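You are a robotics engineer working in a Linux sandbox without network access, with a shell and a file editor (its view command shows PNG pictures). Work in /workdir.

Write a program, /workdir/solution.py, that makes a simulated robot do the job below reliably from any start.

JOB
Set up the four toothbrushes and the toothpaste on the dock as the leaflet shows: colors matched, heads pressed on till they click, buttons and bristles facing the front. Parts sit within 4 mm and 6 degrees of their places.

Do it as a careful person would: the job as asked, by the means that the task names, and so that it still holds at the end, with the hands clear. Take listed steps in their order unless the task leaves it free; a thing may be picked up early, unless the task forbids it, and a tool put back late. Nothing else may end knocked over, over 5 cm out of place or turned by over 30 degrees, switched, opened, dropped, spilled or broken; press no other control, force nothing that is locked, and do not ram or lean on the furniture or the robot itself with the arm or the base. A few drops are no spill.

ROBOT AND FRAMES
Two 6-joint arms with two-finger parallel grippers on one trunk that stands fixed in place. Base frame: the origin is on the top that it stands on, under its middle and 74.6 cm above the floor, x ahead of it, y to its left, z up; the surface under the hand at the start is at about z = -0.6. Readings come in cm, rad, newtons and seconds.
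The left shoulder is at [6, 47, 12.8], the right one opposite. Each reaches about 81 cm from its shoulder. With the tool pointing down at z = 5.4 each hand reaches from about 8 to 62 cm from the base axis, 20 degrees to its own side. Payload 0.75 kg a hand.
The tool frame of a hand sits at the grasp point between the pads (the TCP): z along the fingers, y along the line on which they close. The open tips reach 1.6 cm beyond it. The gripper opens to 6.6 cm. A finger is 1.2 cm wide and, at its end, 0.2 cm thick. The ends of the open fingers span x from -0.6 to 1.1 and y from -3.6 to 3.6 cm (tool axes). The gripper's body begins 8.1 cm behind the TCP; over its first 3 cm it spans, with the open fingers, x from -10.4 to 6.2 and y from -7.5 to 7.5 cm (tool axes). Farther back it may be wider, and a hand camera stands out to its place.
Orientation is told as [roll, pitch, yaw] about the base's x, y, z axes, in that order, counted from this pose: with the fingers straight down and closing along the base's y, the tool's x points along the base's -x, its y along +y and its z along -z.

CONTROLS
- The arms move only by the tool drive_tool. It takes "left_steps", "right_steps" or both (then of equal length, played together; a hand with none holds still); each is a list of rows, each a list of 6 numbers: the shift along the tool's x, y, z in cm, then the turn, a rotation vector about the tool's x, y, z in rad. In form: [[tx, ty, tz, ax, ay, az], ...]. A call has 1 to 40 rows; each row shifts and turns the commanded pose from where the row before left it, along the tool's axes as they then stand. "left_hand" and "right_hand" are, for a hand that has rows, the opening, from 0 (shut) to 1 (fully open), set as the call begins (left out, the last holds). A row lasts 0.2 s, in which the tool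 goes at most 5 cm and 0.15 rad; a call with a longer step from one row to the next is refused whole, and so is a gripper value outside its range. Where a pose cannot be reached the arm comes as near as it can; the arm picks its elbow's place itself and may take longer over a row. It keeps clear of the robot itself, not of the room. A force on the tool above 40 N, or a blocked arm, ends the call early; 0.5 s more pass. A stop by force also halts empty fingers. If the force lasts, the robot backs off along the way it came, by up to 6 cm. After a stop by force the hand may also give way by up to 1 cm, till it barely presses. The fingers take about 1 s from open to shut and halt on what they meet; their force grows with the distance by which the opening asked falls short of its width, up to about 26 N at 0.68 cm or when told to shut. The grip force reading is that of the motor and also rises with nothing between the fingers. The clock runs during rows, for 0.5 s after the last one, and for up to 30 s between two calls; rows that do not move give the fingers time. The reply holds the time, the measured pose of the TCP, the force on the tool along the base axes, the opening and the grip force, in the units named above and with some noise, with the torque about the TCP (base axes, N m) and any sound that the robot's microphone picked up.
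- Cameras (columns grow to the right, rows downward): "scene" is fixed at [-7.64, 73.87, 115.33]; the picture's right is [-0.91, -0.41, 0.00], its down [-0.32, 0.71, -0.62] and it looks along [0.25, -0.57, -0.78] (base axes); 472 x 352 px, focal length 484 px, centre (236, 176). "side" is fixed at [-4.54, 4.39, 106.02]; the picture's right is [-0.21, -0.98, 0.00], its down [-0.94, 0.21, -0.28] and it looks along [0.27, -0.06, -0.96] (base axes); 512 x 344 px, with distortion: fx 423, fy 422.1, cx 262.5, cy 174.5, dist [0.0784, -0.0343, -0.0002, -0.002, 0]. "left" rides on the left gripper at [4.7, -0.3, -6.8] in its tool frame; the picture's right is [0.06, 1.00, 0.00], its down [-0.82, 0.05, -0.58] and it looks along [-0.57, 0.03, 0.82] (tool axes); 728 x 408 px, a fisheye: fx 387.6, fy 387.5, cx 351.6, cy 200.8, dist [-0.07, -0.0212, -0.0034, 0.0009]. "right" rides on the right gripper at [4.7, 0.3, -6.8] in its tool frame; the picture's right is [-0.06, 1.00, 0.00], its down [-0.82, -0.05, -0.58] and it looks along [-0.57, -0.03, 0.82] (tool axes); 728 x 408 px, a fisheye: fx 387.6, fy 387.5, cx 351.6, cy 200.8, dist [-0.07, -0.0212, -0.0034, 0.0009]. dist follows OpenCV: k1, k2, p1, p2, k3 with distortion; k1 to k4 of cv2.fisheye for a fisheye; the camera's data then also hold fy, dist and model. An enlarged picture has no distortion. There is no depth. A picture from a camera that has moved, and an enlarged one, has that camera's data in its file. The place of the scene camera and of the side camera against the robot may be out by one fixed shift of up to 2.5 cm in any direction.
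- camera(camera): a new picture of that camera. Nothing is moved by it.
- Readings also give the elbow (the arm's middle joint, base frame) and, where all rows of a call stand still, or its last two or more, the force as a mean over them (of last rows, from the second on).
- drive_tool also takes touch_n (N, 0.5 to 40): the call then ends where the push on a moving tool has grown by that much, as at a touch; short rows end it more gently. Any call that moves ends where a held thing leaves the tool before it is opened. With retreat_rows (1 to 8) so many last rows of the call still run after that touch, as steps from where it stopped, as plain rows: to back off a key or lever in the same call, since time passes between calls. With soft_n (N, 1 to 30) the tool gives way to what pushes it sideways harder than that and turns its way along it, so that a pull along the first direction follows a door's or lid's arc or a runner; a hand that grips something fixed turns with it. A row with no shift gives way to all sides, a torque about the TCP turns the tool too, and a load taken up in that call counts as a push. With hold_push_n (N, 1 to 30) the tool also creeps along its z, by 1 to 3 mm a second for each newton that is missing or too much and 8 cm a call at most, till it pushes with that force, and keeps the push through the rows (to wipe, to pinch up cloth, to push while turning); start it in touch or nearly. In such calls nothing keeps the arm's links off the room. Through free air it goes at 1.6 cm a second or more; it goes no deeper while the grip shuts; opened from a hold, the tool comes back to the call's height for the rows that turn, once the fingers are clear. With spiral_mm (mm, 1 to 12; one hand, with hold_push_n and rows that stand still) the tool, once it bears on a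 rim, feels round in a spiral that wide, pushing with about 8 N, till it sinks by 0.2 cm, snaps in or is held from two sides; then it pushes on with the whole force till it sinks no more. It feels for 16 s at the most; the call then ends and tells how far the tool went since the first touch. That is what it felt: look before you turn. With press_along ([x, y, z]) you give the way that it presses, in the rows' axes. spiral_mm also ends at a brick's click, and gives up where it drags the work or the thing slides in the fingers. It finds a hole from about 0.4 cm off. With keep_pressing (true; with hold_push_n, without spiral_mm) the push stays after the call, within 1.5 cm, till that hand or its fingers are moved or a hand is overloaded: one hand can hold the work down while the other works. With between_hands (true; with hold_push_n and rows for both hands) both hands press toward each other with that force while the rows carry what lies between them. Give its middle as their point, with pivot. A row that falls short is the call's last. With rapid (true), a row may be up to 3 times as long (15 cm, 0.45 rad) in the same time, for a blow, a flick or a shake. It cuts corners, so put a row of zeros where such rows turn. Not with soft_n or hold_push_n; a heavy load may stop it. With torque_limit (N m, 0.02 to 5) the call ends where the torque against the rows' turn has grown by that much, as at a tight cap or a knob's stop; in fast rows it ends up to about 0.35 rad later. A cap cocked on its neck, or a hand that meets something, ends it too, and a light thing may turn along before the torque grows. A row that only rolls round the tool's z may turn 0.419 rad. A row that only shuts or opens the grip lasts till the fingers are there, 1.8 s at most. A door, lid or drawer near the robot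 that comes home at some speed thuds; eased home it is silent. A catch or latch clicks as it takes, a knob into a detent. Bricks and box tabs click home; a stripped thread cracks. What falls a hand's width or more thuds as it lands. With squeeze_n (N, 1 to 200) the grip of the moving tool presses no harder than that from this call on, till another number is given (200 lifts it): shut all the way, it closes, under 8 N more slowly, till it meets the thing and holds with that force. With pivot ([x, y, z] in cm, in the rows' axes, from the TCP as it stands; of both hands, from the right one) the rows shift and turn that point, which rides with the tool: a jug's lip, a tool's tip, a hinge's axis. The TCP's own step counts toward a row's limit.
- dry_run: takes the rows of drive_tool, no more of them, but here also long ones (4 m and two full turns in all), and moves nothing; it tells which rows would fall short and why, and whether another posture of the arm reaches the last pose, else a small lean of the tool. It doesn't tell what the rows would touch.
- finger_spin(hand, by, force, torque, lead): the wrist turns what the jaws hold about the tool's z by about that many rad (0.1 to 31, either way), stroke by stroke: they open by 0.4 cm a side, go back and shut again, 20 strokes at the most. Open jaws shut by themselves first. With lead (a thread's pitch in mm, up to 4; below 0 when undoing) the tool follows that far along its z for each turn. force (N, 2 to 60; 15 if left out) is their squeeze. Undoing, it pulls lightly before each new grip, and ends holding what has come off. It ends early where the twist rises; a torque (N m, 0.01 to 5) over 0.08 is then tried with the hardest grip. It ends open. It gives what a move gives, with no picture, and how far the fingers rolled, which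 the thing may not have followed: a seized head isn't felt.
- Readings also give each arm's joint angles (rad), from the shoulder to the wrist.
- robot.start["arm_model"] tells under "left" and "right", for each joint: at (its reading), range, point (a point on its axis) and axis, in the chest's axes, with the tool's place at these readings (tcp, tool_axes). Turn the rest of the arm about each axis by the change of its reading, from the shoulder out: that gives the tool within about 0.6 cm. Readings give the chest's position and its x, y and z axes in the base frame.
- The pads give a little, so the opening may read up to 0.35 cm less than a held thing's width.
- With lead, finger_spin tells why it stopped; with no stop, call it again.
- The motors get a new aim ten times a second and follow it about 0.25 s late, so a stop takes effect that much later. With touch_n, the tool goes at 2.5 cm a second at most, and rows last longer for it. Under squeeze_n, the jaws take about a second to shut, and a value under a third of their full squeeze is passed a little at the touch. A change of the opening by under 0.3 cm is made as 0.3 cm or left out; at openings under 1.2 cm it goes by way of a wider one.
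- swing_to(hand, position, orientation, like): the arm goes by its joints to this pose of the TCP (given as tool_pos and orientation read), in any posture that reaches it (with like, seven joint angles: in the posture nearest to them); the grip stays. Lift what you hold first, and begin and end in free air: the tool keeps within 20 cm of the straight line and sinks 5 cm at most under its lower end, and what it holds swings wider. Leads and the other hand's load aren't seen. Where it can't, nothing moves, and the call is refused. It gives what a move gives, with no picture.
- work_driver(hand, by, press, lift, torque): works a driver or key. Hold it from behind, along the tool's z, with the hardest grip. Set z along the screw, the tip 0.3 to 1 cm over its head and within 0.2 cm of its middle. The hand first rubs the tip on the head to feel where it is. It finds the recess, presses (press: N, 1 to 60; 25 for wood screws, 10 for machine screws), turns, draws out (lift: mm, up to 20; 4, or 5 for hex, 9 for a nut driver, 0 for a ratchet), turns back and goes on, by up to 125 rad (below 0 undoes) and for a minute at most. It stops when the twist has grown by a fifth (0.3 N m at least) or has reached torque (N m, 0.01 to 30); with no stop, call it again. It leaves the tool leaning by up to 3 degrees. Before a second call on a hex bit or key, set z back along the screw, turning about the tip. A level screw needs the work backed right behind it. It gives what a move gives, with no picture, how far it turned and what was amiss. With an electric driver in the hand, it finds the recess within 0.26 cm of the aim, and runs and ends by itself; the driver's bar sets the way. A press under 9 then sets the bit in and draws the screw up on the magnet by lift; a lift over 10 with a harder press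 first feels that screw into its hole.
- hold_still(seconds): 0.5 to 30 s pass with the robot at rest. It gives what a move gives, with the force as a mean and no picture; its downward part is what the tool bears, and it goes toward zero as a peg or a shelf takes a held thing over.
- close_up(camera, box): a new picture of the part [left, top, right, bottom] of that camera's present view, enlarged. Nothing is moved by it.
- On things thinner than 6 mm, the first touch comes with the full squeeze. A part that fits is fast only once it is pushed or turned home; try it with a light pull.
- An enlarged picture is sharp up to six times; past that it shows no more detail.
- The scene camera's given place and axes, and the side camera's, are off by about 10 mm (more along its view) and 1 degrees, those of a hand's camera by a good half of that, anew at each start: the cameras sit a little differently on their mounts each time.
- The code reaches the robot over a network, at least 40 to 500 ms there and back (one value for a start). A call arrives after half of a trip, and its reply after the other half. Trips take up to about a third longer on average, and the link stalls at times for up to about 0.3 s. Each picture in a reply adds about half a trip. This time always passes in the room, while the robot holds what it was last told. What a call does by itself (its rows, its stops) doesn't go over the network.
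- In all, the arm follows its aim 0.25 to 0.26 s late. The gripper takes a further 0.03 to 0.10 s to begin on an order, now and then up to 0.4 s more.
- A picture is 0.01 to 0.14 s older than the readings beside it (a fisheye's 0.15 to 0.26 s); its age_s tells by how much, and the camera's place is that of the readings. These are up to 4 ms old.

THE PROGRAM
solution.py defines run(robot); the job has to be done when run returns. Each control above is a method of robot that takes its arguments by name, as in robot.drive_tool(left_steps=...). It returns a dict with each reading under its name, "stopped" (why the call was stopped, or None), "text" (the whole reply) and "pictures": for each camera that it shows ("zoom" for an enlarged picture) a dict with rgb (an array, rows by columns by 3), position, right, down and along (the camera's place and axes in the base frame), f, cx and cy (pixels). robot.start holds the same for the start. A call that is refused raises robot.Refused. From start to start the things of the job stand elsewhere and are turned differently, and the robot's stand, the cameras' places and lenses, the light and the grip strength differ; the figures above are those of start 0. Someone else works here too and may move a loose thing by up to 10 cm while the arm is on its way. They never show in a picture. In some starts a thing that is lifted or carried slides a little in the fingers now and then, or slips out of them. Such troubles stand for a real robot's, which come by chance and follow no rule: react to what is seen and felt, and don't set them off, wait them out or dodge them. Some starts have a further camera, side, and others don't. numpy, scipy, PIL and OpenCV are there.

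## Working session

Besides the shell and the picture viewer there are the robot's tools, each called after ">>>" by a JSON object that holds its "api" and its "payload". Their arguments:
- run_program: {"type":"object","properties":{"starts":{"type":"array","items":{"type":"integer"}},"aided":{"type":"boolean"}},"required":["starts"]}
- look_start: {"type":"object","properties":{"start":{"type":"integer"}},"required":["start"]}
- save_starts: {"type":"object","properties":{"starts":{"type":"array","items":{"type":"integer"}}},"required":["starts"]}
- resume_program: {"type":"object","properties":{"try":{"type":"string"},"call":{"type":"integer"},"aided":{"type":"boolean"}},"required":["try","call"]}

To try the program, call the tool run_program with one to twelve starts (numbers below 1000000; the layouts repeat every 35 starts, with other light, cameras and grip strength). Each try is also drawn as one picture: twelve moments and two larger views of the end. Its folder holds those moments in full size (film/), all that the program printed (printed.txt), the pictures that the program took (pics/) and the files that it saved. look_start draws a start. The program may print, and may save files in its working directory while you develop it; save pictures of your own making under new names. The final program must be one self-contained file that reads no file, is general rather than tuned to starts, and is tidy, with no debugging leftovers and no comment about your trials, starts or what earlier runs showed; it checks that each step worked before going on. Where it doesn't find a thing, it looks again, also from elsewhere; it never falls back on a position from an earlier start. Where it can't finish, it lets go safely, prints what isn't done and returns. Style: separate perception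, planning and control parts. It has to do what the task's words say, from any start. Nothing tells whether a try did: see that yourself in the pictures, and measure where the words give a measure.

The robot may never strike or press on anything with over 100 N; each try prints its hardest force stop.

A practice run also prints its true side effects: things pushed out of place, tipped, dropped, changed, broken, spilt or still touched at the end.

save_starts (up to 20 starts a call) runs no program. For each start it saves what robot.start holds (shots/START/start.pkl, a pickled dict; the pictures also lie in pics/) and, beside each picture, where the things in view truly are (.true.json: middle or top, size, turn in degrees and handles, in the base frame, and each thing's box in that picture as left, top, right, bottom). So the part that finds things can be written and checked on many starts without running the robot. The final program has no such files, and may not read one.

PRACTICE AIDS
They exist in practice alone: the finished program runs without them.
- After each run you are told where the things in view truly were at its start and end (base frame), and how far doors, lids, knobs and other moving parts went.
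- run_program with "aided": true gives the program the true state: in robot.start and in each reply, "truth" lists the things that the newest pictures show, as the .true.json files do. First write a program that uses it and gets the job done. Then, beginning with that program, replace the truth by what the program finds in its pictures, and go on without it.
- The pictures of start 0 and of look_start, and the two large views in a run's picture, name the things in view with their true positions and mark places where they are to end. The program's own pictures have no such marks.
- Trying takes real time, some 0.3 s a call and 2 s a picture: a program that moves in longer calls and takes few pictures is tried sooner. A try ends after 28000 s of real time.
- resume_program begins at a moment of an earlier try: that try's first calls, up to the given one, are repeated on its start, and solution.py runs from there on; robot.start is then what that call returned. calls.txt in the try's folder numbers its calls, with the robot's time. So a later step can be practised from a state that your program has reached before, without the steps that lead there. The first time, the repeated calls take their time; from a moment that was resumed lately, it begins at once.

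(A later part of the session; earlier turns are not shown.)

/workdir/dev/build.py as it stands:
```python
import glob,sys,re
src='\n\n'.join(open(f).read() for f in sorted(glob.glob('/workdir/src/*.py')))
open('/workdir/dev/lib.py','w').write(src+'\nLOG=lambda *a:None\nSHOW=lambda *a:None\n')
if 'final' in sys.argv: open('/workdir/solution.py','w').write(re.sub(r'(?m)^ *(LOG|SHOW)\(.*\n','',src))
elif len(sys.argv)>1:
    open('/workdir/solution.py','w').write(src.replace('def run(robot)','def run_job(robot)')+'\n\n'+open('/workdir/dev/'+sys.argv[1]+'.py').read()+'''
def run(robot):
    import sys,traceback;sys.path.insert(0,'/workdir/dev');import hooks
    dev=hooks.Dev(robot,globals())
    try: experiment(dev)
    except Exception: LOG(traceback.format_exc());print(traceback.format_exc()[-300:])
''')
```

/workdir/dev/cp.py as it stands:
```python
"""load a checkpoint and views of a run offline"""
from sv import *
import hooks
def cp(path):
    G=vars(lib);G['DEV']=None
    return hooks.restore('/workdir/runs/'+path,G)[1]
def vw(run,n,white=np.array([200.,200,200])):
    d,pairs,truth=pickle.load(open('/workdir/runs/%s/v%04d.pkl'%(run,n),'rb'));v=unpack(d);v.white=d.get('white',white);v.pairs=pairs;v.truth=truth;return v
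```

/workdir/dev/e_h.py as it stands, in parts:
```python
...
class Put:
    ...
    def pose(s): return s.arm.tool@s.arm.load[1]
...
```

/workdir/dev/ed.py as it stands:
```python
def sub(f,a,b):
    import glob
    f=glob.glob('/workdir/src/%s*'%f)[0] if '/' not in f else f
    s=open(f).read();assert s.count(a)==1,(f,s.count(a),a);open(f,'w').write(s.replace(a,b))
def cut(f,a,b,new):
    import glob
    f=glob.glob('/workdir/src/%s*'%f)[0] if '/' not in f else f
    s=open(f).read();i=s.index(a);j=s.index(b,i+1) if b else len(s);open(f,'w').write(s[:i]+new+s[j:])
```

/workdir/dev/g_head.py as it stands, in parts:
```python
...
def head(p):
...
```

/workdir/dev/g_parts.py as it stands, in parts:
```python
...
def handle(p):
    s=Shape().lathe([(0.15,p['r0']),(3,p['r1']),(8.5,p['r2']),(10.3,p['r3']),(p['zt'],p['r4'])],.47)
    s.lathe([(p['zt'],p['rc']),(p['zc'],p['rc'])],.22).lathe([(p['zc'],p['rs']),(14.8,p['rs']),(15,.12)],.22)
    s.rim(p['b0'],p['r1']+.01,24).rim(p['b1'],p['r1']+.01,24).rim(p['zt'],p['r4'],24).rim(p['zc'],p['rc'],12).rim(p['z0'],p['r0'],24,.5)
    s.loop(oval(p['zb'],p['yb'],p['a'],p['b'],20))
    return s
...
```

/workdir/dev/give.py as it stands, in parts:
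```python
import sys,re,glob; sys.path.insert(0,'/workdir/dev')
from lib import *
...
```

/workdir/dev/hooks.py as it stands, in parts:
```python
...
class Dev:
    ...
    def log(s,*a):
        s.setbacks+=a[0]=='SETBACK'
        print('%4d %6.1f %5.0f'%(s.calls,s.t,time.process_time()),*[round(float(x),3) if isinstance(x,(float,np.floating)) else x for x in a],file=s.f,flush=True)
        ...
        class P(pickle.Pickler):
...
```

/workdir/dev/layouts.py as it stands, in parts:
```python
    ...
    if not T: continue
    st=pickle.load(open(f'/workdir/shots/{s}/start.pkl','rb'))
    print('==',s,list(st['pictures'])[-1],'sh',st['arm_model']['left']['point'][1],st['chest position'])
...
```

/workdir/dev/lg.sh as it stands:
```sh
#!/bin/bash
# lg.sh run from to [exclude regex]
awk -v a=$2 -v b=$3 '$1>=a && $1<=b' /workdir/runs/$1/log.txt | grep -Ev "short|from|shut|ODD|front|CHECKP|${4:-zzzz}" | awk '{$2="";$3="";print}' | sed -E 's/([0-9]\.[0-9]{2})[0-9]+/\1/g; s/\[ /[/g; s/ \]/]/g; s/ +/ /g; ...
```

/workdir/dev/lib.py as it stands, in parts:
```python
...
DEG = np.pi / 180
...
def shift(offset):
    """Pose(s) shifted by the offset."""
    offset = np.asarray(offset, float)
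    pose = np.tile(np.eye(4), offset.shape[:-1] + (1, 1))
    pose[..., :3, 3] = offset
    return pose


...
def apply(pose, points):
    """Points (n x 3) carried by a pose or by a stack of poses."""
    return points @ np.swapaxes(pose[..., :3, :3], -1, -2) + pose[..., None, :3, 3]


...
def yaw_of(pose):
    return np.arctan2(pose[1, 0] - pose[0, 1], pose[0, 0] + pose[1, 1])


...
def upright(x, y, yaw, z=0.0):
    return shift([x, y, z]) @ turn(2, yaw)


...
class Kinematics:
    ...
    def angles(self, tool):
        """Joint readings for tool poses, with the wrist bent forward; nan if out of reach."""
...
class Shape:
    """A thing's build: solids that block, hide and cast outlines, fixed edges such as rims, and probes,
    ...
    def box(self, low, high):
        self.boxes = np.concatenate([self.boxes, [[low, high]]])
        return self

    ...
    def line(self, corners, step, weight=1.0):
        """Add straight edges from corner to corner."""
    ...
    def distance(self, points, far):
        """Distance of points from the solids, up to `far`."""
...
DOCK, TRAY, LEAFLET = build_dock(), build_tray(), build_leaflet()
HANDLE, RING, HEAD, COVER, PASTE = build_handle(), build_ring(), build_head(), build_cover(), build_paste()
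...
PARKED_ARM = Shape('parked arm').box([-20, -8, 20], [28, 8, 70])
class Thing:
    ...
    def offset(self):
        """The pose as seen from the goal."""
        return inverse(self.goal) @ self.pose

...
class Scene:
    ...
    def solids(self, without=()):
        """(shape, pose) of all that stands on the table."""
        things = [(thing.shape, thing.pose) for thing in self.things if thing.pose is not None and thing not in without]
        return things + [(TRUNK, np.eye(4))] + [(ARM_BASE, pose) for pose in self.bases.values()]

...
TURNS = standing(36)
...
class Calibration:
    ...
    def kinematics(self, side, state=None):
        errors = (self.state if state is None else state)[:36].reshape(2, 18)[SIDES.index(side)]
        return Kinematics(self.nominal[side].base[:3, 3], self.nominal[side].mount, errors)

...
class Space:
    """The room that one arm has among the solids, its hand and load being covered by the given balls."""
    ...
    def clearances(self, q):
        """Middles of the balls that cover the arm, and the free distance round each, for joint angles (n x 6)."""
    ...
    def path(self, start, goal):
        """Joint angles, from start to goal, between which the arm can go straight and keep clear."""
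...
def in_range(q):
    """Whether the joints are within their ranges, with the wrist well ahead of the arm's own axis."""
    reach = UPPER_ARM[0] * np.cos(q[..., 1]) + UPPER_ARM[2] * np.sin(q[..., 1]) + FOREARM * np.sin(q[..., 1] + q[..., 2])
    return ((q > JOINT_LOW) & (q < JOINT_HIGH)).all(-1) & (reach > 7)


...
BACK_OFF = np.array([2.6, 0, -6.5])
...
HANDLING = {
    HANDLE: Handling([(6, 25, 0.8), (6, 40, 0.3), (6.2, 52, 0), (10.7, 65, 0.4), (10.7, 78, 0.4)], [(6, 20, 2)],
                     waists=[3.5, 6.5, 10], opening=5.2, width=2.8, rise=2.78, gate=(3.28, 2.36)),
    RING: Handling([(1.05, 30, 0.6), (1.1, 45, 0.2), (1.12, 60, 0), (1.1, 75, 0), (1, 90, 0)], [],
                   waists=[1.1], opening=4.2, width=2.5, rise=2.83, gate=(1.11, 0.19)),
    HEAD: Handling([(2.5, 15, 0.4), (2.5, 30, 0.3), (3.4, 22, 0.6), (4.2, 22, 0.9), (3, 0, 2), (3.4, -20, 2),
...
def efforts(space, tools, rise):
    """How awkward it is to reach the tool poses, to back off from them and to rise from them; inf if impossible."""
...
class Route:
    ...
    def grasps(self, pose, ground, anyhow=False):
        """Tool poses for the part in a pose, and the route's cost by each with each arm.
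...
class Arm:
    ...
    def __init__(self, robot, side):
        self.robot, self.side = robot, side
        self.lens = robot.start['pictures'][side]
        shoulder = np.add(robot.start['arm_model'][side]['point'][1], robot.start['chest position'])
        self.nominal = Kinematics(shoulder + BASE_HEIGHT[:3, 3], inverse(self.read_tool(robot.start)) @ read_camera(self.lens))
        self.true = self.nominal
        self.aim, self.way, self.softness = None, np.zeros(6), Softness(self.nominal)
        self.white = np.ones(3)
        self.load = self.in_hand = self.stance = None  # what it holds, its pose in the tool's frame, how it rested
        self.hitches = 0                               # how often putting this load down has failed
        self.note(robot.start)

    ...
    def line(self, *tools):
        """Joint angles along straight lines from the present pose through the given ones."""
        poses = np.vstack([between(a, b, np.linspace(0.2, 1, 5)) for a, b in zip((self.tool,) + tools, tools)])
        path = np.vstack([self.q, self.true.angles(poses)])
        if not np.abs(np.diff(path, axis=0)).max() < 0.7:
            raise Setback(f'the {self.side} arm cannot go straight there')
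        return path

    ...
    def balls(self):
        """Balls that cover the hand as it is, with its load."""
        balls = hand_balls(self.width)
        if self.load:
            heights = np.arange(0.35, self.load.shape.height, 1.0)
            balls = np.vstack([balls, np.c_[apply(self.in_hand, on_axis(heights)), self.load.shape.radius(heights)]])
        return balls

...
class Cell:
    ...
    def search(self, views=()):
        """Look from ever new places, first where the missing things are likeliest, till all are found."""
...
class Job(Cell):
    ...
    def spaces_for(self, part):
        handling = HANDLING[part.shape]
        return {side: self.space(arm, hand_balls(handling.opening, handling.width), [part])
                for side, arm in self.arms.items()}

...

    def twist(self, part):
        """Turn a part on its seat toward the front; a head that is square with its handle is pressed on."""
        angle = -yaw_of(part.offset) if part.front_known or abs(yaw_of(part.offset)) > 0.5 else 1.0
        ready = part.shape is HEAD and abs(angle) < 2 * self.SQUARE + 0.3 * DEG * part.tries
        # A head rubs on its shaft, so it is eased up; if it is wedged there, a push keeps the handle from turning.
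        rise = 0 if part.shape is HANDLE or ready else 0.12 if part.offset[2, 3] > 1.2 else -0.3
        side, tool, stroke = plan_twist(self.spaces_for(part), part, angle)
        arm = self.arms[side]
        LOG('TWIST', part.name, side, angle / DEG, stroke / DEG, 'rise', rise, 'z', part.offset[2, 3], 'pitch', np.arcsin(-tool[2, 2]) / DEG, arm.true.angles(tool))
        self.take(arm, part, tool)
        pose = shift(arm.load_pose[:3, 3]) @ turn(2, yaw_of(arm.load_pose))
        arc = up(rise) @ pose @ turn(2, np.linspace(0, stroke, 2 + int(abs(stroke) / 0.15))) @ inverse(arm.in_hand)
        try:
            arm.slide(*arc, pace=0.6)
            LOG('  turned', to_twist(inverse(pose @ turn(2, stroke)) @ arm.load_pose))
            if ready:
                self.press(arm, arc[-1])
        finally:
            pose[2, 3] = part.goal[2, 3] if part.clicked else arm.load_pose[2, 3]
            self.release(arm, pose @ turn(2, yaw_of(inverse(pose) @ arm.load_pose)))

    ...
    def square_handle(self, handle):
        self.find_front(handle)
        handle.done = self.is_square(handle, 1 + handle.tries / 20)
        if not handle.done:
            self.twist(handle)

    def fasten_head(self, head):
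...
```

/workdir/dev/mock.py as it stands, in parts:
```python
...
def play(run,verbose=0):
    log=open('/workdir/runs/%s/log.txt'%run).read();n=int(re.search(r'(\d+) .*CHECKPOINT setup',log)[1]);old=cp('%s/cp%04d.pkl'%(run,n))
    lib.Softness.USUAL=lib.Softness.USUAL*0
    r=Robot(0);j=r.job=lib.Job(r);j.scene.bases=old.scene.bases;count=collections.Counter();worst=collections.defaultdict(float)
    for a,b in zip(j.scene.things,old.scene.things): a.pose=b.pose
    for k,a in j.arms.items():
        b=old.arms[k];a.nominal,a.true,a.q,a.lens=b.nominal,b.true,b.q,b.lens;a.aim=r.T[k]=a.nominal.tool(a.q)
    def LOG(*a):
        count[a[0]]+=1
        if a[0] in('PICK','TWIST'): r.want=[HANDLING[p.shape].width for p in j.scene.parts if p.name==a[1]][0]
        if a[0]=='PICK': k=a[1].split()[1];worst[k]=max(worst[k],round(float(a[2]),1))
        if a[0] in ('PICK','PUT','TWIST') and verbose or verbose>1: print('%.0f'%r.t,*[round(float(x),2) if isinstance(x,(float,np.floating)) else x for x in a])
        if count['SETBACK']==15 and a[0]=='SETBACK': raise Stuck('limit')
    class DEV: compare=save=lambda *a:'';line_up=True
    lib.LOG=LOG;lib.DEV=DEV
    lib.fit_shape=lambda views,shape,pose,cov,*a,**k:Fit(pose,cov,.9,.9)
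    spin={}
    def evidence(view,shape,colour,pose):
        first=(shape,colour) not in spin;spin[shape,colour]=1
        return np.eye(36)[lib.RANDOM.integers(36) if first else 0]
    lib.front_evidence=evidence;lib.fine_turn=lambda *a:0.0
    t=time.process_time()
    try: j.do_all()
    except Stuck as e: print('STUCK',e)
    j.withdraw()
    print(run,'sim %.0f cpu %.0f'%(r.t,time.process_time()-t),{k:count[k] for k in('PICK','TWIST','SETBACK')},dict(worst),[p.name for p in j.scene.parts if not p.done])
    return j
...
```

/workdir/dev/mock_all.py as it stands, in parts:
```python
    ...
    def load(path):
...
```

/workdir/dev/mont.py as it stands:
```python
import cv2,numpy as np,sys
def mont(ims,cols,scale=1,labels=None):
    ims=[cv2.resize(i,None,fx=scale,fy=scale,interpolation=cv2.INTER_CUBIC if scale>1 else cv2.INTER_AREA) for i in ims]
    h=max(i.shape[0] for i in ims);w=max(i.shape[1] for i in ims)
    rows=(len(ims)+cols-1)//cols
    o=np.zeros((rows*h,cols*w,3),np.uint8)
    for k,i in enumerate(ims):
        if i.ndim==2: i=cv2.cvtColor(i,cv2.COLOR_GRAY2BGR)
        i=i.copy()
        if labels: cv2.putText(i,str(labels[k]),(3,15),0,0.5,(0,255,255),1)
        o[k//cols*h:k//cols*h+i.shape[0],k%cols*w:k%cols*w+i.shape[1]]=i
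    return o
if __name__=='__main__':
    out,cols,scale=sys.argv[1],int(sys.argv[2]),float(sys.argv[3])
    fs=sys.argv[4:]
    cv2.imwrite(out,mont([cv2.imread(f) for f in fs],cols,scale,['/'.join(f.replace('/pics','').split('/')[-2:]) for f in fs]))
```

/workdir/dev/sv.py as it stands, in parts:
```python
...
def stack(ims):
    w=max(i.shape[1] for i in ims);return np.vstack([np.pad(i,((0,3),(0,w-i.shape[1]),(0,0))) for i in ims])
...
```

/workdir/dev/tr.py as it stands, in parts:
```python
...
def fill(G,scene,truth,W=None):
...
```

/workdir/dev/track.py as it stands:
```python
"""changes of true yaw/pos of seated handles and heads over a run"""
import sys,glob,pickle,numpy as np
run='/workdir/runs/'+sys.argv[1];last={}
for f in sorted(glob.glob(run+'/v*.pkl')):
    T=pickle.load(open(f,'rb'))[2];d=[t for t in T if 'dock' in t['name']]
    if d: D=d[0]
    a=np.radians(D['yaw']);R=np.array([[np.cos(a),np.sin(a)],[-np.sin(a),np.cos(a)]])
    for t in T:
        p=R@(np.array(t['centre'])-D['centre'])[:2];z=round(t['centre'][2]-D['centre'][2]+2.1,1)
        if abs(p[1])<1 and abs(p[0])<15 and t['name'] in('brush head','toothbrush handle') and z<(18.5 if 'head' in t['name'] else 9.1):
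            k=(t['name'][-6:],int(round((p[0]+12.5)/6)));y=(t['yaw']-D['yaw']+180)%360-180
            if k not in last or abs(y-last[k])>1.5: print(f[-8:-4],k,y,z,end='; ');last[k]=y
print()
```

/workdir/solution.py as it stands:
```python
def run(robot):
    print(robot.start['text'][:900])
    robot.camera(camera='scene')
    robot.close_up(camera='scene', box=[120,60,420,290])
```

```bash
cd /workdir; ls runs/041_start8 runs/041_start8/pics runs/041_start8/film; python3 dev/build.py e_step; python3 - <<'E'
import sys; sys.path.insert(0,'dev')
from cp import *
c=cp('040_start8/cp0142.pkl')
L=c.scene.leaflet.pose;print(L.round(2));print(apply(L,LEAFLET.corners).round(1))
import pickle,glob
for f in sorted(glob.glob('runs/040_start8/v0*.pkl'))[:60]:
    v,pairs,T=pickle.load(open(f,'rb'))
    for n,p in pairs:
        if n=='leaflet': print(f[-8:],None if p is None else p[:3,3].round(1))
print([t for t in T if 'leaf' in t['name']])
E
grep large runs/040_start8/log.txt
```

```text
runs/041_start8:
calls.txt
film
film.png
pics
printed.txt
solution.py

runs/041_start8/film:
00_0s.png
01_24s.png
02_40s.png
03_63s.png
04_77s.png
05_96s.png
06_114s.png
07_140s.png
08_157s.png
09_191s.png
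10_217s.png
11_231s.png

runs/041_start8/pics:
148_scene.json
148_scene.png
149_zoom.json
149_zoom.png
[[ 0.19  0.85  0.5  32.07]
 [-0.98  0.17  0.09 25.58]
 [-0.   -0.5   0.86 -0.01]
 [ 0.    0.    0.    1.  ]]
[[28.  46.3  0.1]
 [43.3 49.2 26.8]
 [36.1  4.9 -0.1]
 [51.5  7.8 26.7]
 [39.9 48.6 -7. ]
 [55.2 51.6 19.8]
 [48.   7.2 -7.1]
 [63.3 10.2 19.6]]
0047.pkl [32.1 25.6 -0. ]
0053.pkl [32.1 25.6 -0. ]
0061.pkl [32.1 25.6 -0. ]
0075.pkl [32.1 25.6 -0. ]
0089.pkl [32.1 25.6 -0. ]
0091.pkl [32.1 25.6 -0. ]
0095.pkl [32.1 25.6 -0. ]
0097.pkl [32.1 25.6 -0. ]
0100.pkl [32.1 25.6 -0. ]
0102.pkl [32.1 25.6 -0. ]
0108.pkl [32.1 25.6 -0. ]
0111.pkl [32.1 25.6 -0. ]
0114.pkl [32.1 25.6 -0. ]
0116.pkl [32.1 25.6 -0. ]
0123.pkl [32.1 25.6 -0. ]
0126.pkl [32.1 25.6 -0. ]
0129.pkl [32.1 25.6 -0. ]
0132.pkl [32.1 25.6 -0. ]
0135.pkl [32.1 25.6 -0. ]
[]
  45  124.9    10 large wood tray 0.763 0.92
  45  124.9    12 large white leaflet 0.86 0.883
```

View /workdir/runs/041_start8/film.png

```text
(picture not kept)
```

```bash
cd /workdir; ls shots | sort -n | tr '\n' ' '; ls shots/8/pics; python3 dev/mont.py view/walls.png 6 0.55 $(for i in $(ls shots | sort -n | head -36); do ls shots/$i/pics/*scene.png; done); python3 -c "
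import cv2;a=cv2.imread('runs/041_start8/pics/148_scene.png');cv2.imwrite('view/a.png',cv2.resize(a,None,fx=2,fy=2))"
```

```text
0 1 2 4 5 6 7 8 9 10 11 12 13 14 15 16 17 18 19 20 21 22 23 24 26 27 28 29 30 31 32 33 34 60 1001 1002 1003 1004 1005 1006 50007 50008 50009 50010 900011 900012 900013 900014 900015 000_left.json
000_left.png
000_left.true.json
000_right.json
000_right.png
000_right.true.json
000_scene.json
000_scene.png
000_scene.true.json
000_side.json
000_side.png
000_side.true.json
```

View /workdir/view/a.png

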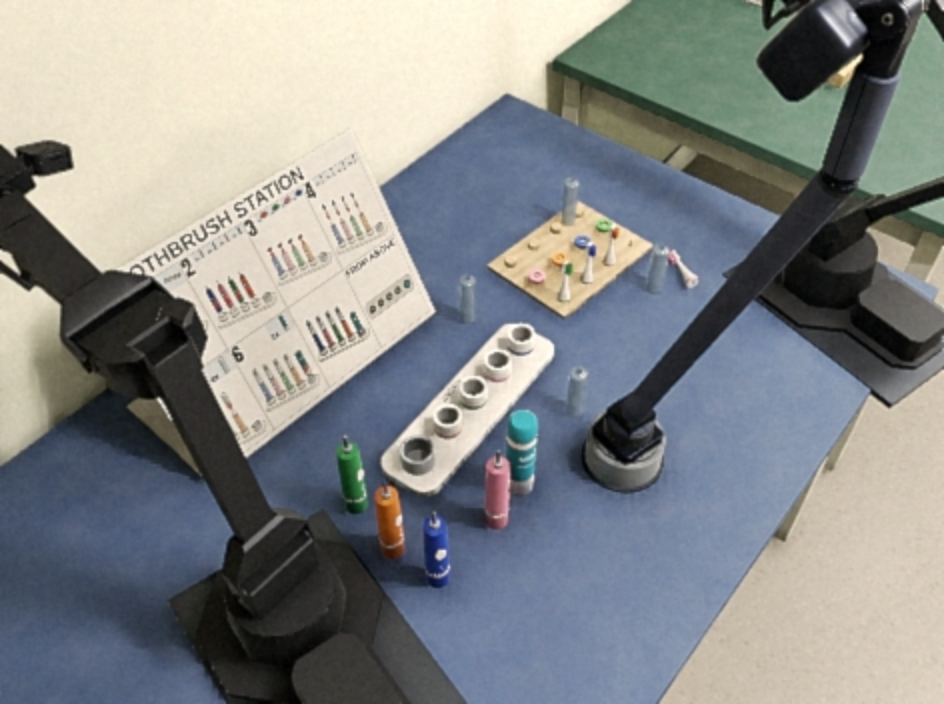

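View /workdir/view/walls.png

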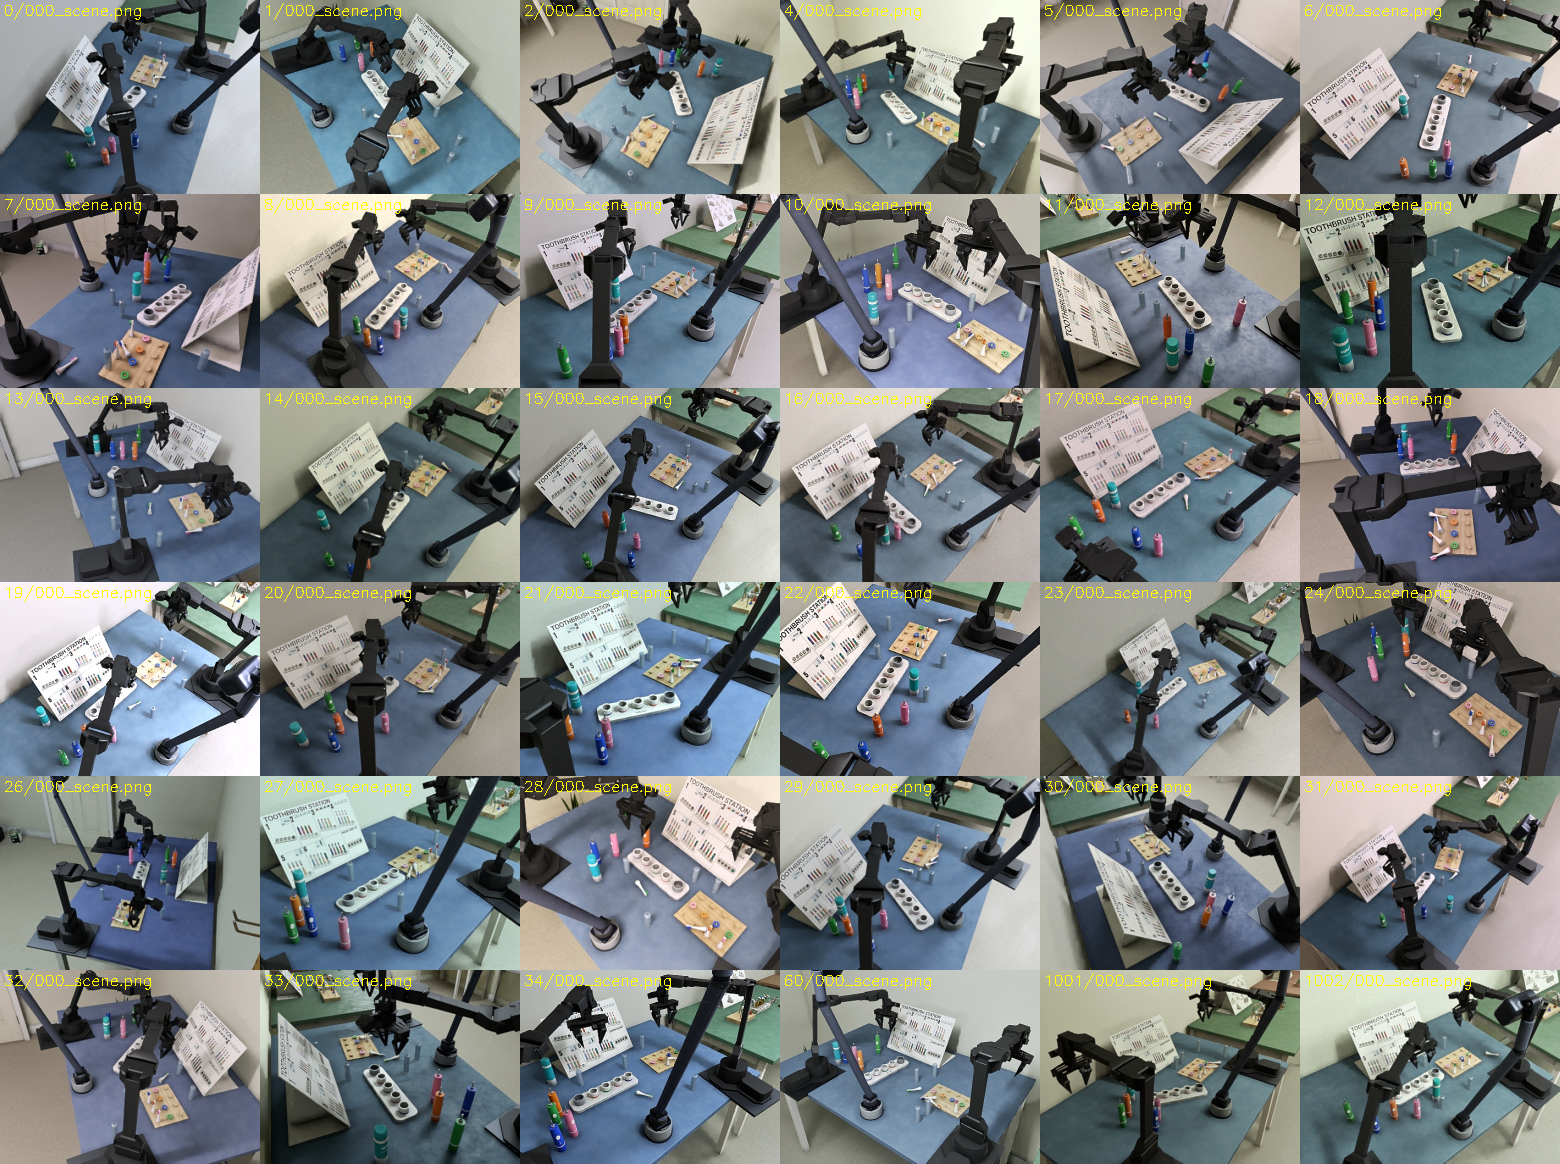

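```bash
cd /workdir; cat > dev/topdown.py <<'E'
import sys; sys.path.insert(0,'/workdir/dev')
from cp import *
import glob,re
L={}
for f in sorted(glob.glob('/workdir/runs/0[34]*/log.txt')):
    m=re.search(r'(\d+) .*CHECKPOINT setup',open(f).read())
    if m and f.split('/')[-2]>'036':
        r=f.split('/')[-2];c=cp('%s/cp%04d.pkl'%(r,int(m[1])));L[int(r.split('start')[1])%35]=c.scene.leaflet.pose
ims=[]
for s in [i for i in range(35) if i not in(3,25)]+[60]:
    p=pickle.load(open(f'/workdir/shots/{s}/start.pkl','rb'))['pictures']['scene']
    x,y=np.mgrid[100:20:-0.5,70:-70:-0.5];P=np.stack([x,y,0*x-0.6],-1)-p['position']
    l=P@np.array([p['right'],p['down'],p['along']]).T
    u=(l[...,:2]/l[...,2:]*p['f']+[p['cx'],p['cy']]).astype(np.float32)
    im=cv2.remap(p['rgb'][...,::-1].copy(),u[...,0],u[...,1],cv2.INTER_LINEAR)
    for X in (50,60,70,80,90):
        for c0 in range(0,280,20): cv2.line(im,(c0,(100-X)*2),(c0+3,(100-X)*2),(0,255,255))
        cv2.putText(im,str(X),(0,(100-X)*2),0,.3,(0,0,255))
    t=str(s)
    if s%35 in L:
        a=L[s%35];t+=' L %.0f %.0f %.0f'%(a[0,3],a[1,3],np.degrees(np.arctan2(a[1,0],a[0,0]))+90)
        e=apply(a,np.array([[-21,0,0],[21,0,0.]]));cv2.line(im,*[(int((70-k[1])*2),int((100-k[0])*2)) for k in e],(0,0,255))
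    cv2.putText(im,t,(60,12),0,.45,(0,255,0));ims.append(im)
ims+=[0*im]*(-len(ims)%5)
cv2.imwrite('/workdir/view/a.png',np.vstack([np.hstack(ims[i:i+5]) for i in range(0,len(ims),5)]))
E
python3 dev/topdown.py
```

```text
(no output)
```

View /workdir/view/a.png

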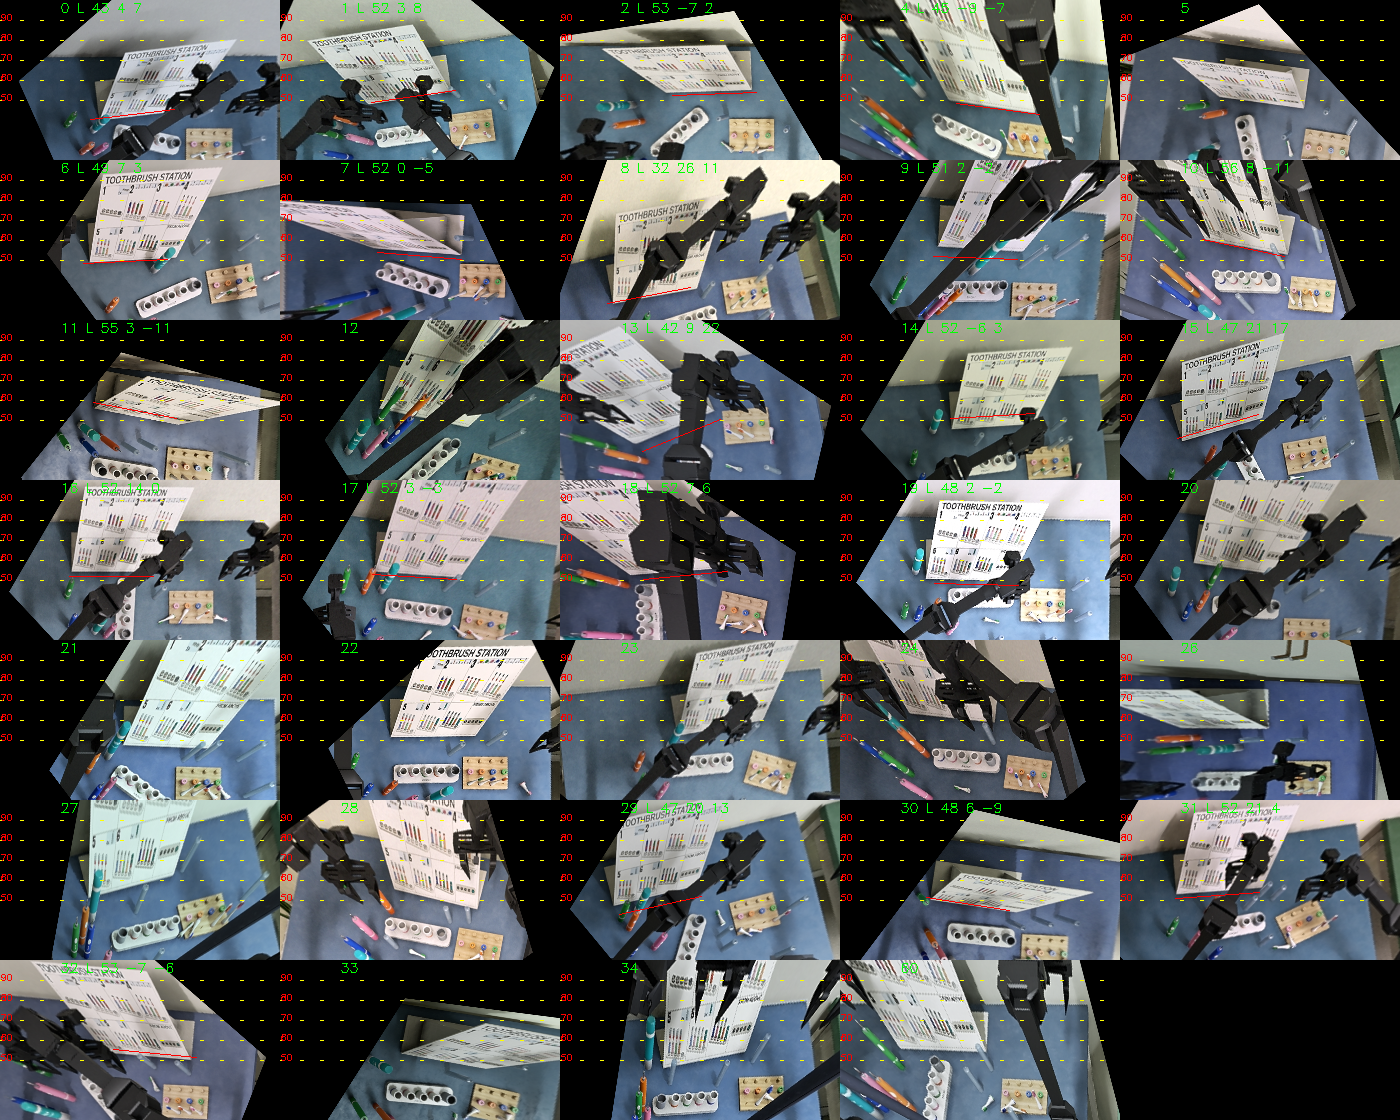

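```bash
cd /workdir; PYTHONPATH=dev python3 - <<'E'
from ed import sub,cut
sub('15','''PARKED_ARM = Shape('parked arm').box([-20, -8, 20], [28, 8, 70])
''','''PARKED_ARM = Shape('parked arm').box([-20, -8, 20], [28, 8, 70])
WALL = Shape('wall').box([-150, 21, 0], [150, 99, 99])
BACKDROP = Shape('backdrop').box([-150, 21, 0], [150, 99, 99]).box([-150, 11, 0], [150, 99, 30])
''')
sub('15','''    def screens(self, without=()):''','''    def backdrop(self):
        """(shape, pose) of the wall behind the leaflet or, till that is seen, of all the room that the two may fill."""
        if self.leaflet.pose is None:
            return BACKDROP, upright(28 if self.dock.pose is None else min(self.dock.pose[0, 3] + 8, 41), 0, -np.pi / 2)
        return WALL, upright(*self.leaflet.pose[:2, 3], yaw_of(self.leaflet.pose))

    def screens(self, without=()):''')
cut('80','''        solids = self.scene.solids(without) + [(PARKED''','''        return Space(''','''        solids = self.scene.solids(without) + [(PARKED_ARM, self.scene.bases[other]), self.scene.backdrop()]
''')
E
python3 dev/build.py e_step; cat > dev/whyt.py <<'E'
import sys; sys.path.insert(0,'/workdir/dev')
from cp import *
c=cp(sys.argv[1])
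for p in c.scene.steps[0]:
    h=HANDLING[HANDLE];tools=p.pose@TURNS[:,None]@h.grasps[h.usual];print(p.name)
    for side,sp in c.spaces_for(p).items():
        out=[]
        for i in np.ndindex(tools.shape[:2]):
            t=tools[i];q=sp.kinematics.angles(np.stack([t@shift(BACK_OFF),t@shift(BACK_OFF/2),t]))
            if in_range(q).all():
                m,f=sp.clearances(q);k=np.unravel_index(f.argmin(),f.shape)
                who=min(sp.solids,key=lambda s:s[0].distance(apply(s[1],m[k][None]),20)[0])[0].name
                out.append((f.min().round(2),i,int(k[0]),sp.balls[k[1]] if k[1]<len(sp.balls) else 'link',who,efforts(sp,t[None],0)[0].round(1)))
        print(' ',side,len(out))
        for o in sorted(out,key=lambda o:-o[0])[:4]: print('   ',*o)
E
python3 dev/whyt.py 040_start8/cp0670.pkl; python3 dev/track.py 040_start8; bash dev/lg.sh 040_start8 564 613 "refit|hold|fine"
```

```text
blue handle
  left 104
    -0.32 (9, 1) 2 [ -9.5   1.  -10.9   2.2] head inf
    -0.39 (8, 1) 2 [ -9.5   1.  -10.9   2.2] head inf
    -0.51 (10, 1) 2 [-1.   -3.9  -2.5   1.05] handle inf
    -0.63 (27, 3) 2 [ -3.2   0.  -10.    2.2] head inf
  right 108
    2.33 (33, 0) 2 [0.6  1.52 1.42 0.2 ] dock 1.1
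    2.32 (0, 0) 2 [0.6  1.52 1.42 0.2 ] dock 0.1
    2.32 (1, 0) 2 [0.6  1.52 1.42 0.2 ] dock 0.1
    2.32 (34, 0) 2 [0.6  1.52 1.42 0.2 ] dock 0.2
pink handle
  left 129
    -0.16 (10, 1) 2 [ -9.5  -1.  -10.9   2.2] head inf
    -0.38 (11, 1) 2 [-1.   -3.9  -2.5   1.05] handle inf
    -0.46 (9, 1) 2 [-1.    3.9  -2.5   1.05] handle inf
    -0.54 (27, 3) 2 [ -3.2   0.  -10.    2.2] head inf
  right 87
    -0.54 (27, 3) 2 [ -3.2   0.  -10.    2.2] head inf
    -0.54 (28, 3) 2 [ -3.2   0.  -10.    2.2] head inf
    -0.56 (29, 3) 2 [ -3.2   0.  -10.    2.2] head inf
    -1.1 (0, 4) 2 [ -0.4   0.  -11.3   3.6] head inf
green handle
  left 147
    -0.42 (8, 1) 2 [-1.    3.9  -2.5   1.05] handle inf
    -0.42 (9, 1) 2 [ -9.5  -1.  -10.9   2.2] head inf
    -0.5 (10, 1) 2 [ -9.5  -1.  -10.9   2.2] head inf
    -0.56 (27, 3) 2 [ -3.2   0.  -10.    2.2] head inf
  right 66
    -0.58 (28, 3) 2 [ -3.2   0.  -10.    2.2] head inf
    -1.07 (29, 3) 2 [-0.6 -6.3 -8.9  1.7] head inf
    -1.11 (27, 3) 0 link trunk inf
    -1.15 (1, 4) 2 [ -0.4   0.  -11.3   3.6] head inf
orange handle
  left 147
    2.51 (15, 0) 2 [ 0.6  -1.52  1.42  0.2 ] dock 0.3
    2.35 (14, 0) 2 [0.   2.72 1.42 0.2 ] handle 0.2
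    2.14 (16, 0) 2 [ 5.1  0.  -8.2  1.3] dock 1.0
    1.97 (13, 0) 2 [0.   2.72 1.42 0.2 ] handle 0.2
  right 43
    -1.13 (30, 3) 1 [-1.6  -4.25 -4.5   1.3 ] head inf
    -1.4 (32, 1) 2 [-0.9 -4.3 -6.7  1.4] handle inf
    -1.53 (34, 3) 2 [ -0.4   0.  -11.3   3.6] head inf
    -1.57 (31, 2) 2 [ -6.3   0.  -11.3   3. ] head inf
0174 ('handle', 0) -1.0 9.0; 0212 ('handle', 1) -1.0 8.9; 0243 ('handle', 2) 0.0 8.9; 0281 ('handle', 3) 0.0 8.9; 0575 ('handle', 1) -8.0 8.9; 0609 ('handle', 1) -11.0 8.9; 0609 ('h head', 1) -9.0 18.1; 0664 ('h head', 0) -1.0 18.1; 
565 skew 120.14 handle -.78 True True z 1.7
565 TWIST pink head right -120.14 -120.14 rise .12 z 1.7 pitch 74.77 [1.20 .61 .78 .25 1.60 -1.13]
570 at [-.04 -.03 -.11 -.00 -.00 -.00]
572 turned [.04 -. -.02 .00 -.00 .00]
580 skew 5.88 handle -6.22 True True z 1.50
580 TWIST pink head right -5.88 -5.88 rise .12 z 1.50 pitch 58.88 [1.13 .39 1.22 .47 1.18 -.97]
584 at [.04 .00 .10 -.00 .00 .]
586 turned [.01 .15 -.02 . .00 .00]
593 skew 4.79 handle -9.26 True True z 1.42
593 TWIST pink head right -4.79 -4.79 rise 0 z 1.42 pitch 58.54 [1.11 .45 1.13 .52 1.30 -1.25]
597 at [.05 .08 -.03 -.00 -.00 -.00]
599 turned [-.04 .07 -.02 -. -.00 .00]
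600 press 6 [-.00 -.02 -.24 .00 .00 -.] [-.7, -2.4, 8.5] .99 None
601 press 12 [-.00 -.06 -.70 -.00 .00 -.00] [-.4, -1.3, 9.8] .99 None
602 press 16 [.04 .01 -.85 .00 .00 .00] [2.5, 5.1, 19.6] .99 None
603 press 20 [-.00 -.02 -.90 .00 .00 -.00] [-2.6, -5.4, 16.4] .99 None
604 press 23 [.01 -.02 -.92 .00 .00 .00] [2.0, 3.5, 23.7] .99 None
605 press 26 [.00 -.07 -1.36 -.00 .01 .00] [-5.2, -11.0, 16.3] .99 snap
613 skew .86 handle -9.20 True True z -.05
613 DONE pink head [.09 .01 -.05 -.01 -.01 .01] None
```

```bash
cd /workdir; PYTHONPATH=dev python3 - <<'E'
from ed import sub,cut
cut('90','    def twist(','        side, tool, stroke','''    def twist(self, part, grip=None):
        """Turn a part on its seat toward the front, taking hold of it or else of `grip`, which is fast on it.

        A loose head that is square with its handle is pressed on."""
        angle = -yaw_of(part.offset) if part.front_known or abs(yaw_of(part.offset)) > 0.5 else 1.0
        part = grip or part
        loose = part.shape is HEAD and not part.clicked
        ready = loose and abs(angle) < 2 * self.SQUARE + 0.3 * DEG * part.tries
        # A head rubs on its shaft, so it is eased up; if it is wedged there, a push keeps the handle from turning.
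        rise = 0 if ready or not loose else 0.12 if part.offset[2, 3] > 1.2 else -0.3
''')
sub('90','''        if not handle.done:
            self.twist(handle)
''','''        head = next(part for part in self.scene.parts if part.support is handle and part.shape is HEAD)
        if not handle.done and head.clicked and handle.setbacks % 2:  # a handle may be hemmed in by its neighbours
            self.twist(handle, grip=head)
            head.done = False
        elif not handle.done:
            self.twist(handle)
''')
E
python3 dev/build.py e_step; grep "SETBACK\|DONE\|PICK\|PUT" runs/040_start32/log.txt | cut -c1-170 | tail -32
```

```text
 819 1558.4   117 PICK clear cover 0.696 left 1 pitch 58.596 [ 16.25  -17.088   5.113] [-1.429  0.814  1.023  0.101  0.771 -0.01 ]
 828 1582.4   117 PUT clear cover True -100.0 hold 4.113  57.354 [-1.049  0.315  1.401  0.63   1.549 -1.755]
 855 1631.0   121 DONE clear cover [-0.012  0.098 -0.034 -0.002 -0.     0.   ] None
 859 1638.6   122 PICK clear cover 1.293 right 1 pitch 45.05 [ 45.382 -27.234   4.079] [ 0.163  0.424  1.902  1.002  0.935 -2.07 ]
 867 1657.2   122 PUT clear cover True 90.0 hold 3.345  44.884 [ 1.293  0.632  0.995 -0.556  0.864  0.843]
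 890 1698.5   124 SETBACK the clear cover does not sit well in the fingers
 890 1698.5   124 PUT clear cover True 90.0 hold 3.22  44.866 [ 1.294  0.627  1.003 -0.552  0.857  0.848]
 922 1753.5   126 SETBACK the clear cover does not sit well in the fingers
 922 1753.5   127 PUT clear cover True 90.0 hold 2.786  37.351 [ 1.317  0.574  1.173 -0.784  0.698  1.072]
 946 1789.8   129 SETBACK the right arm cannot go straight there
 946 1789.8   129 PUT clear cover False -159.461 hold 4.962  48.861 [ 1.023  0.333  1.936  0.831  1.048 -2.066]
 977 1860.8   139 PICK clear cover 6.349 right 1 pitch 61.5 [ 9.704 -6.247  1.669] [1.26  0.396 1.89  0.624 0.9   1.239]
 984 1875.7   139 PUT clear cover True 180.0 hold 2.555  30.187 [ 1.345  0.517  1.351 -1.101  0.598  1.409]
1007 1919.3   143 SETBACK the clear cover has swung in the fingers
1007 1919.3   143 PUT clear cover True 180.0 hold 2.387  36.157 [ 1.327  0.555  1.23  -0.856  0.677  1.162]
1009 1922.2   144 SETBACK the right arm cannot reach there
1009 1922.2   144 PUT clear cover False -69.46 hold 2.542  49.392 [ 1.017  0.381  1.956  0.855  0.993 -2.125]
1019 1942.8   145 PICK clear cover 0.437 left 1 pitch 80.702 [14.624 -8.382  7.133] [-1.47   0.744  0.994  0.196  1.315 -0.938]
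1023 1958.1   145 SETBACK the clear cover has moved
1026 1968.9   146 PICK clear cover 0.907 right 1 pitch 57.82 [  4.976 -32.753   5.199] [ 1.336 -0.097  2.487  0.227  1.238 -2.792]
1032 1983.4   146 SETBACK something is in the way of the fingers
1035 1988.2   146 PICK clear cover 0.387 left 1 pitch 80.193 [15.237 -9.013  7.255] [-1.462  0.77   0.944  0.201  1.332 -0.929]
1038 2002.8   146 SETBACK the clear cover has moved
1041 2013.4   147 PICK clear cover 1.31 right 1 pitch 44.708 [  5.144 -32.638   4.165] [ 1.095  0.066  2.487  0.393  1.279 -2.814]
1048 2029.2   147 PUT clear cover True 30.0 hold 3.368  44.596 [ 1.059  0.43   1.334  0.638  0.789 -0.967]
1081 2085.9   150 DONE clear cover [ 0.044 -0.03  -0.06   0.015 -0.003 -0.   ] None
1085 2092.4   150 PICK clear cover 0.386 left 1 pitch 69.695 [14.769 -8.634  6.297] [-1.313  0.722  1.096 -0.275  1.203  1.272]
1093 2118.0   151 PUT clear cover True -60.0 hold 5.244  65.088 [-0.759  0.233  1.434 -0.368  1.465  1.6  ]
1138 2200.7   161 SETBACK the clear cover does not go on
1138 2200.7   161 PUT clear cover True 20.0 hold 5.267  48.695 [-0.951 -0.16   2.03   0.102  0.566 -0.071]
1163 2248.6   166 SETBACK the clear cover has swung in the fingers
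1163 2248.6   167 PUT clear cover True -60.0 hold 5.238  61.809 [-0.734  0.27   1.402 -0.427  1.516  1.602]
```

```bash
cd /workdir; bash dev/lg.sh 040_start32 867 948 "seat"
```

```text
867 hold .73 .61 2.48 [.03 -.00 .12 -.00 .00 .00] | T [-.12 -.09 -.14] tilt 1
867 PUT clear cover True 90.0 hold 3.34 44.88 [1.29 .63 .99 -.55 .86 .84]
869 hold .77 .72 2.48 [-.00 .00 -.05 .00 .01 -.00] | T [-.06 -.1 -.12] tilt 2
871 hold .83 .55 2.48 [.01 .00 -.04 . -.00 -.] | T [-.04 -.1 -.06] tilt 1
873 hold .79 .57 2.48 [. -.00 -.01 -.00 .00 .00] | T [-.06 -.05 -.12] tilt 1
873 over [-.00 .02 .14] [-.10 .12 .]
875 hold .84 .59 2.48 [-.00 .00 -.01 .00 .00 -.00] | T [.03 -.08 -.12] tilt 0
875 down 6.95 [-.18 .10 6.95] tilt .7 [7.7, 29.1, 7.0]
877 hold .82 .25 2.48 [-.05 -.01 -.01 .00 .00 -.00] | T [-.04 -.04 -.16] tilt 0
877 down 2.75 [-.11 -.15 2.89] tilt .9 [6.5, 26.2, 3.3]
878 hold .84 .25 2.48 [.00 -.00 .02 .00 -.00 -.00] | T [-.05 -.04 -.14] tilt 0
878 over [.08 .14 -.17] 0
880 hold .88 .25 2.48 [-.01 .00 -.01 -.00 -.00 .00] | T [-.1 -.05 -.12] tilt 1
880 over [-.07 .10 -.25] 0
882 hold .84 .25 2.48 [-.00 -.00 .02 .00 -.00 -.00] | T [-.07 -.06 -.13] tilt 1
882 over [-.16 .09 -.06] 0
884 hold .86 .24 2.46 [-.02 .00 -.00 . -.00 .] | T [-.15 -.09 -.18] tilt 1
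884 over [-.15 .04 -.11] 0
886 hold .90 .19 2.46 [.00 .01 .01 -.00 -.00 .00] | T [-.08 -.13 -.14] tilt 1
886 over [.00 -.01 .12] 0
888 hold .0 .0 2.46 [. -. . -. . .] | T [-.1 -.09 -.14] tilt 1
889 hold .0 .0 2.46 [. -. . -. . .] | T [-.1 -.09 -.14] tilt 1
890 SETBACK the clear cover does not sit well in the fingers
890 PUT clear cover True 90.0 hold 3.22 44.86 [1.29 .62 1.00 -.55 .85 .84]
892 hold .81 .59 2.46 [.07 -.00 .05 .00 .01 -.00] | T [-.05 -.06 -.02] tilt 9
894 hold .81 .55 2.46 [.00 .00 -.03 -.00 .00 .00] | T [-.02 -.11 -.03] tilt 0
896 hold .83 .57 2.46 [.00 .00 -.01 -. -.00 .] | T [-.09 -.09 -.11] tilt 1
896 over [-.10 .05 .15] [-.12 .09 .00]
898 hold .84 .55 2.46 [-.00 .00 -.00 .00 .00 -.00] | T [-. -.05 -.04] tilt 1
898 over [.08 -.09 .02] [-.12 .09 .00]
900 hold .85 .57 2.46 [. -.00 -.01 . . -.] | T [-.08 -.09 -.07] tilt 1
900 over [.11 -.03 -.00] [-.12 .09 .00]
902 hold .85 .55 2.46 [-.00 . .01 -. .00 .] | T [-.04 -.11 -.12] tilt 1
902 over [.16 -.04 .04] [-.12 .09 .00]
904 hold .83 .57 2.46 [.00 -.00 -.01 .00 -.00 -.00] | T [-.05 . -.05] tilt 1
904 over [.03 -.04 .01] [-.12 .09 .00]
906 hold .85 .57 2.46 [-.00 .00 -.00 . .00 .] | T [-.08 -.05 -.11] tilt 1
906 down 6.95 [-.08 -.05 7.04] tilt .2 [8.0, 28.2, 7.0]
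908 hold .86 .33 2.46 [-.07 -.00 .00 .00 -.01 -.00] | T [-.14 -.11 -.16] tilt 1
908 down 2.75 [.12 -.16 2.99] tilt .8 [6.6, 24.0, 3.9]
909 hold .87 .32 2.46 [-.02 -.00 .03 .00 -.01 -.00] | T [-.17 -.13 -.15] tilt 1
909 over [-.17 .10 -.29] 0
911 hold .83 .36 2.46 [.07 .00 -.04 -.00 .01 .00] | T [-.04 -.03 -.16] tilt 1
911 over [-.08 .25 .01] 0
913 hold .85 .24 2.46 [-.03 -.00 -.00 .00 -.00 -.00] | T [-.13 -.14 -.19] tilt 1
913 over [-.11 -.01 -.92] 0
915 hold .0 .0 2.46 [-. . . -. . .] | T [-.05 -.09 -.14] tilt 1
916 hold .89 .10 2.46 [-.38 .01 -.18 .00 .13 -.00] | T [-.25 -.27 -.55] tilt 1
916 over [.20 .34 .28] 0
918 hold .77 .31 2.46 [.00 -.02 -.02 -.01 -.00 .01] | T [-.33 -.23 -.63] tilt 2
918 over [.13 -.12 -.78] 0
920 hold .0 .0 2.46 [-. -. . . -. .] | T [-.28 -.19 -.54] tilt 1
921 hold .0 .0 2.46 [-. -. . . -. .] | T [-.28 -.19 -.54] tilt 1
922 SETBACK the clear cover does not sit well in the fingers
922 PUT clear cover True 90.0 hold 2.78 37.35 [1.31 .57 1.17 -.78 .69 1.07]
924 hold .78 .63 2.46 [.40 .01 .32 .00 -.11 -.01] | T [-.17 -.09 -.1] tilt 7
926 hold .80 .55 2.46 [.01 .01 -.03 -.00 -.00 .00] | T [-.08 -.09 -.06] tilt 1
928 hold .81 .55 2.46 [.00 . -.00 -. -.00 .] | T [-.1 -.05 -.06] tilt 1
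928 over [.02 .02 .13] [-.23 .13 .00]
930 hold .81 .57 2.46 [.00 -.00 -.02 -. .00 .] | T [-.03 -. -.09] tilt 1
930 down 6.95 [-.17 .00 7.] tilt .3 [8.5, 28.7, 7.3]
932 hold .84 .24 2.46 [-.06 -.02 -.02 .00 -.00 -.00] | T [-.09 -.04 -.13] tilt 1
932 down 2.75 [-.07 -.05 2.94] tilt .7 [6.5, 23.9, 4.8]
933 hold .84 .25 2.46 [-.01 .00 .00 .00 -.00 -.] | T [-.1 -.05 -.14] tilt 1
933 over [.08 .03 -.25] 0
935 hold .84 .25 2.46 [.00 -.00 .02 . -.00 -.00] | T [-.09 -.05 -.17] tilt 1
935 over [.07 .12 .01] 0
937 hold .85 .24 2.46 [-.01 -.00 -.00 .00 -.00 -.00] | T [-.11 -.02 -.2] tilt 1
937 over [-.07 .01 -.51] 0
939 hold .85 .22 2.46 [-.02 .00 .00 -.00 -.00 .00] | T [-.14 -.08 -.21] tilt 1
939 over [-.11 .05 .08] 0
941 hold .86 .24 2.46 [-.01 -.00 .01 .00 -.00 -.00] | T [-.11 -.11 -.19] tilt 1
941 over [-.10 .01 -.10] 0
943 hold .75 .11 2.46 [1.19 -.00 1.29 -.01 -.06 .01] | T [-.21 -.09 1.54] tilt 1
943 down 1.15 [.29 .16 -.60] tilt 5.4 [5.5, 18.4, 3.1]
945 hold .23 .33 2.46 [-.10 .02 .05 .01 .03 -.00] | T [-.11 -.1 1.56] tilt 4
946 hold .21 .33 2.46 [-.06 .02 .08 .00 .03 -.00] | T [-.1 -.1 1.61] tilt 4
946 SETBACK the right arm cannot go straight there
946 PUT clear cover False -159.46 hold 4.96 48.86 [1.02 .33 1.93 .83 1.04 -2.06]
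948 hold .36 .66 2.46 [.04 .03 .09 .00 .06 -.00] | T [-.03 .04 1.6] tilt 4
```

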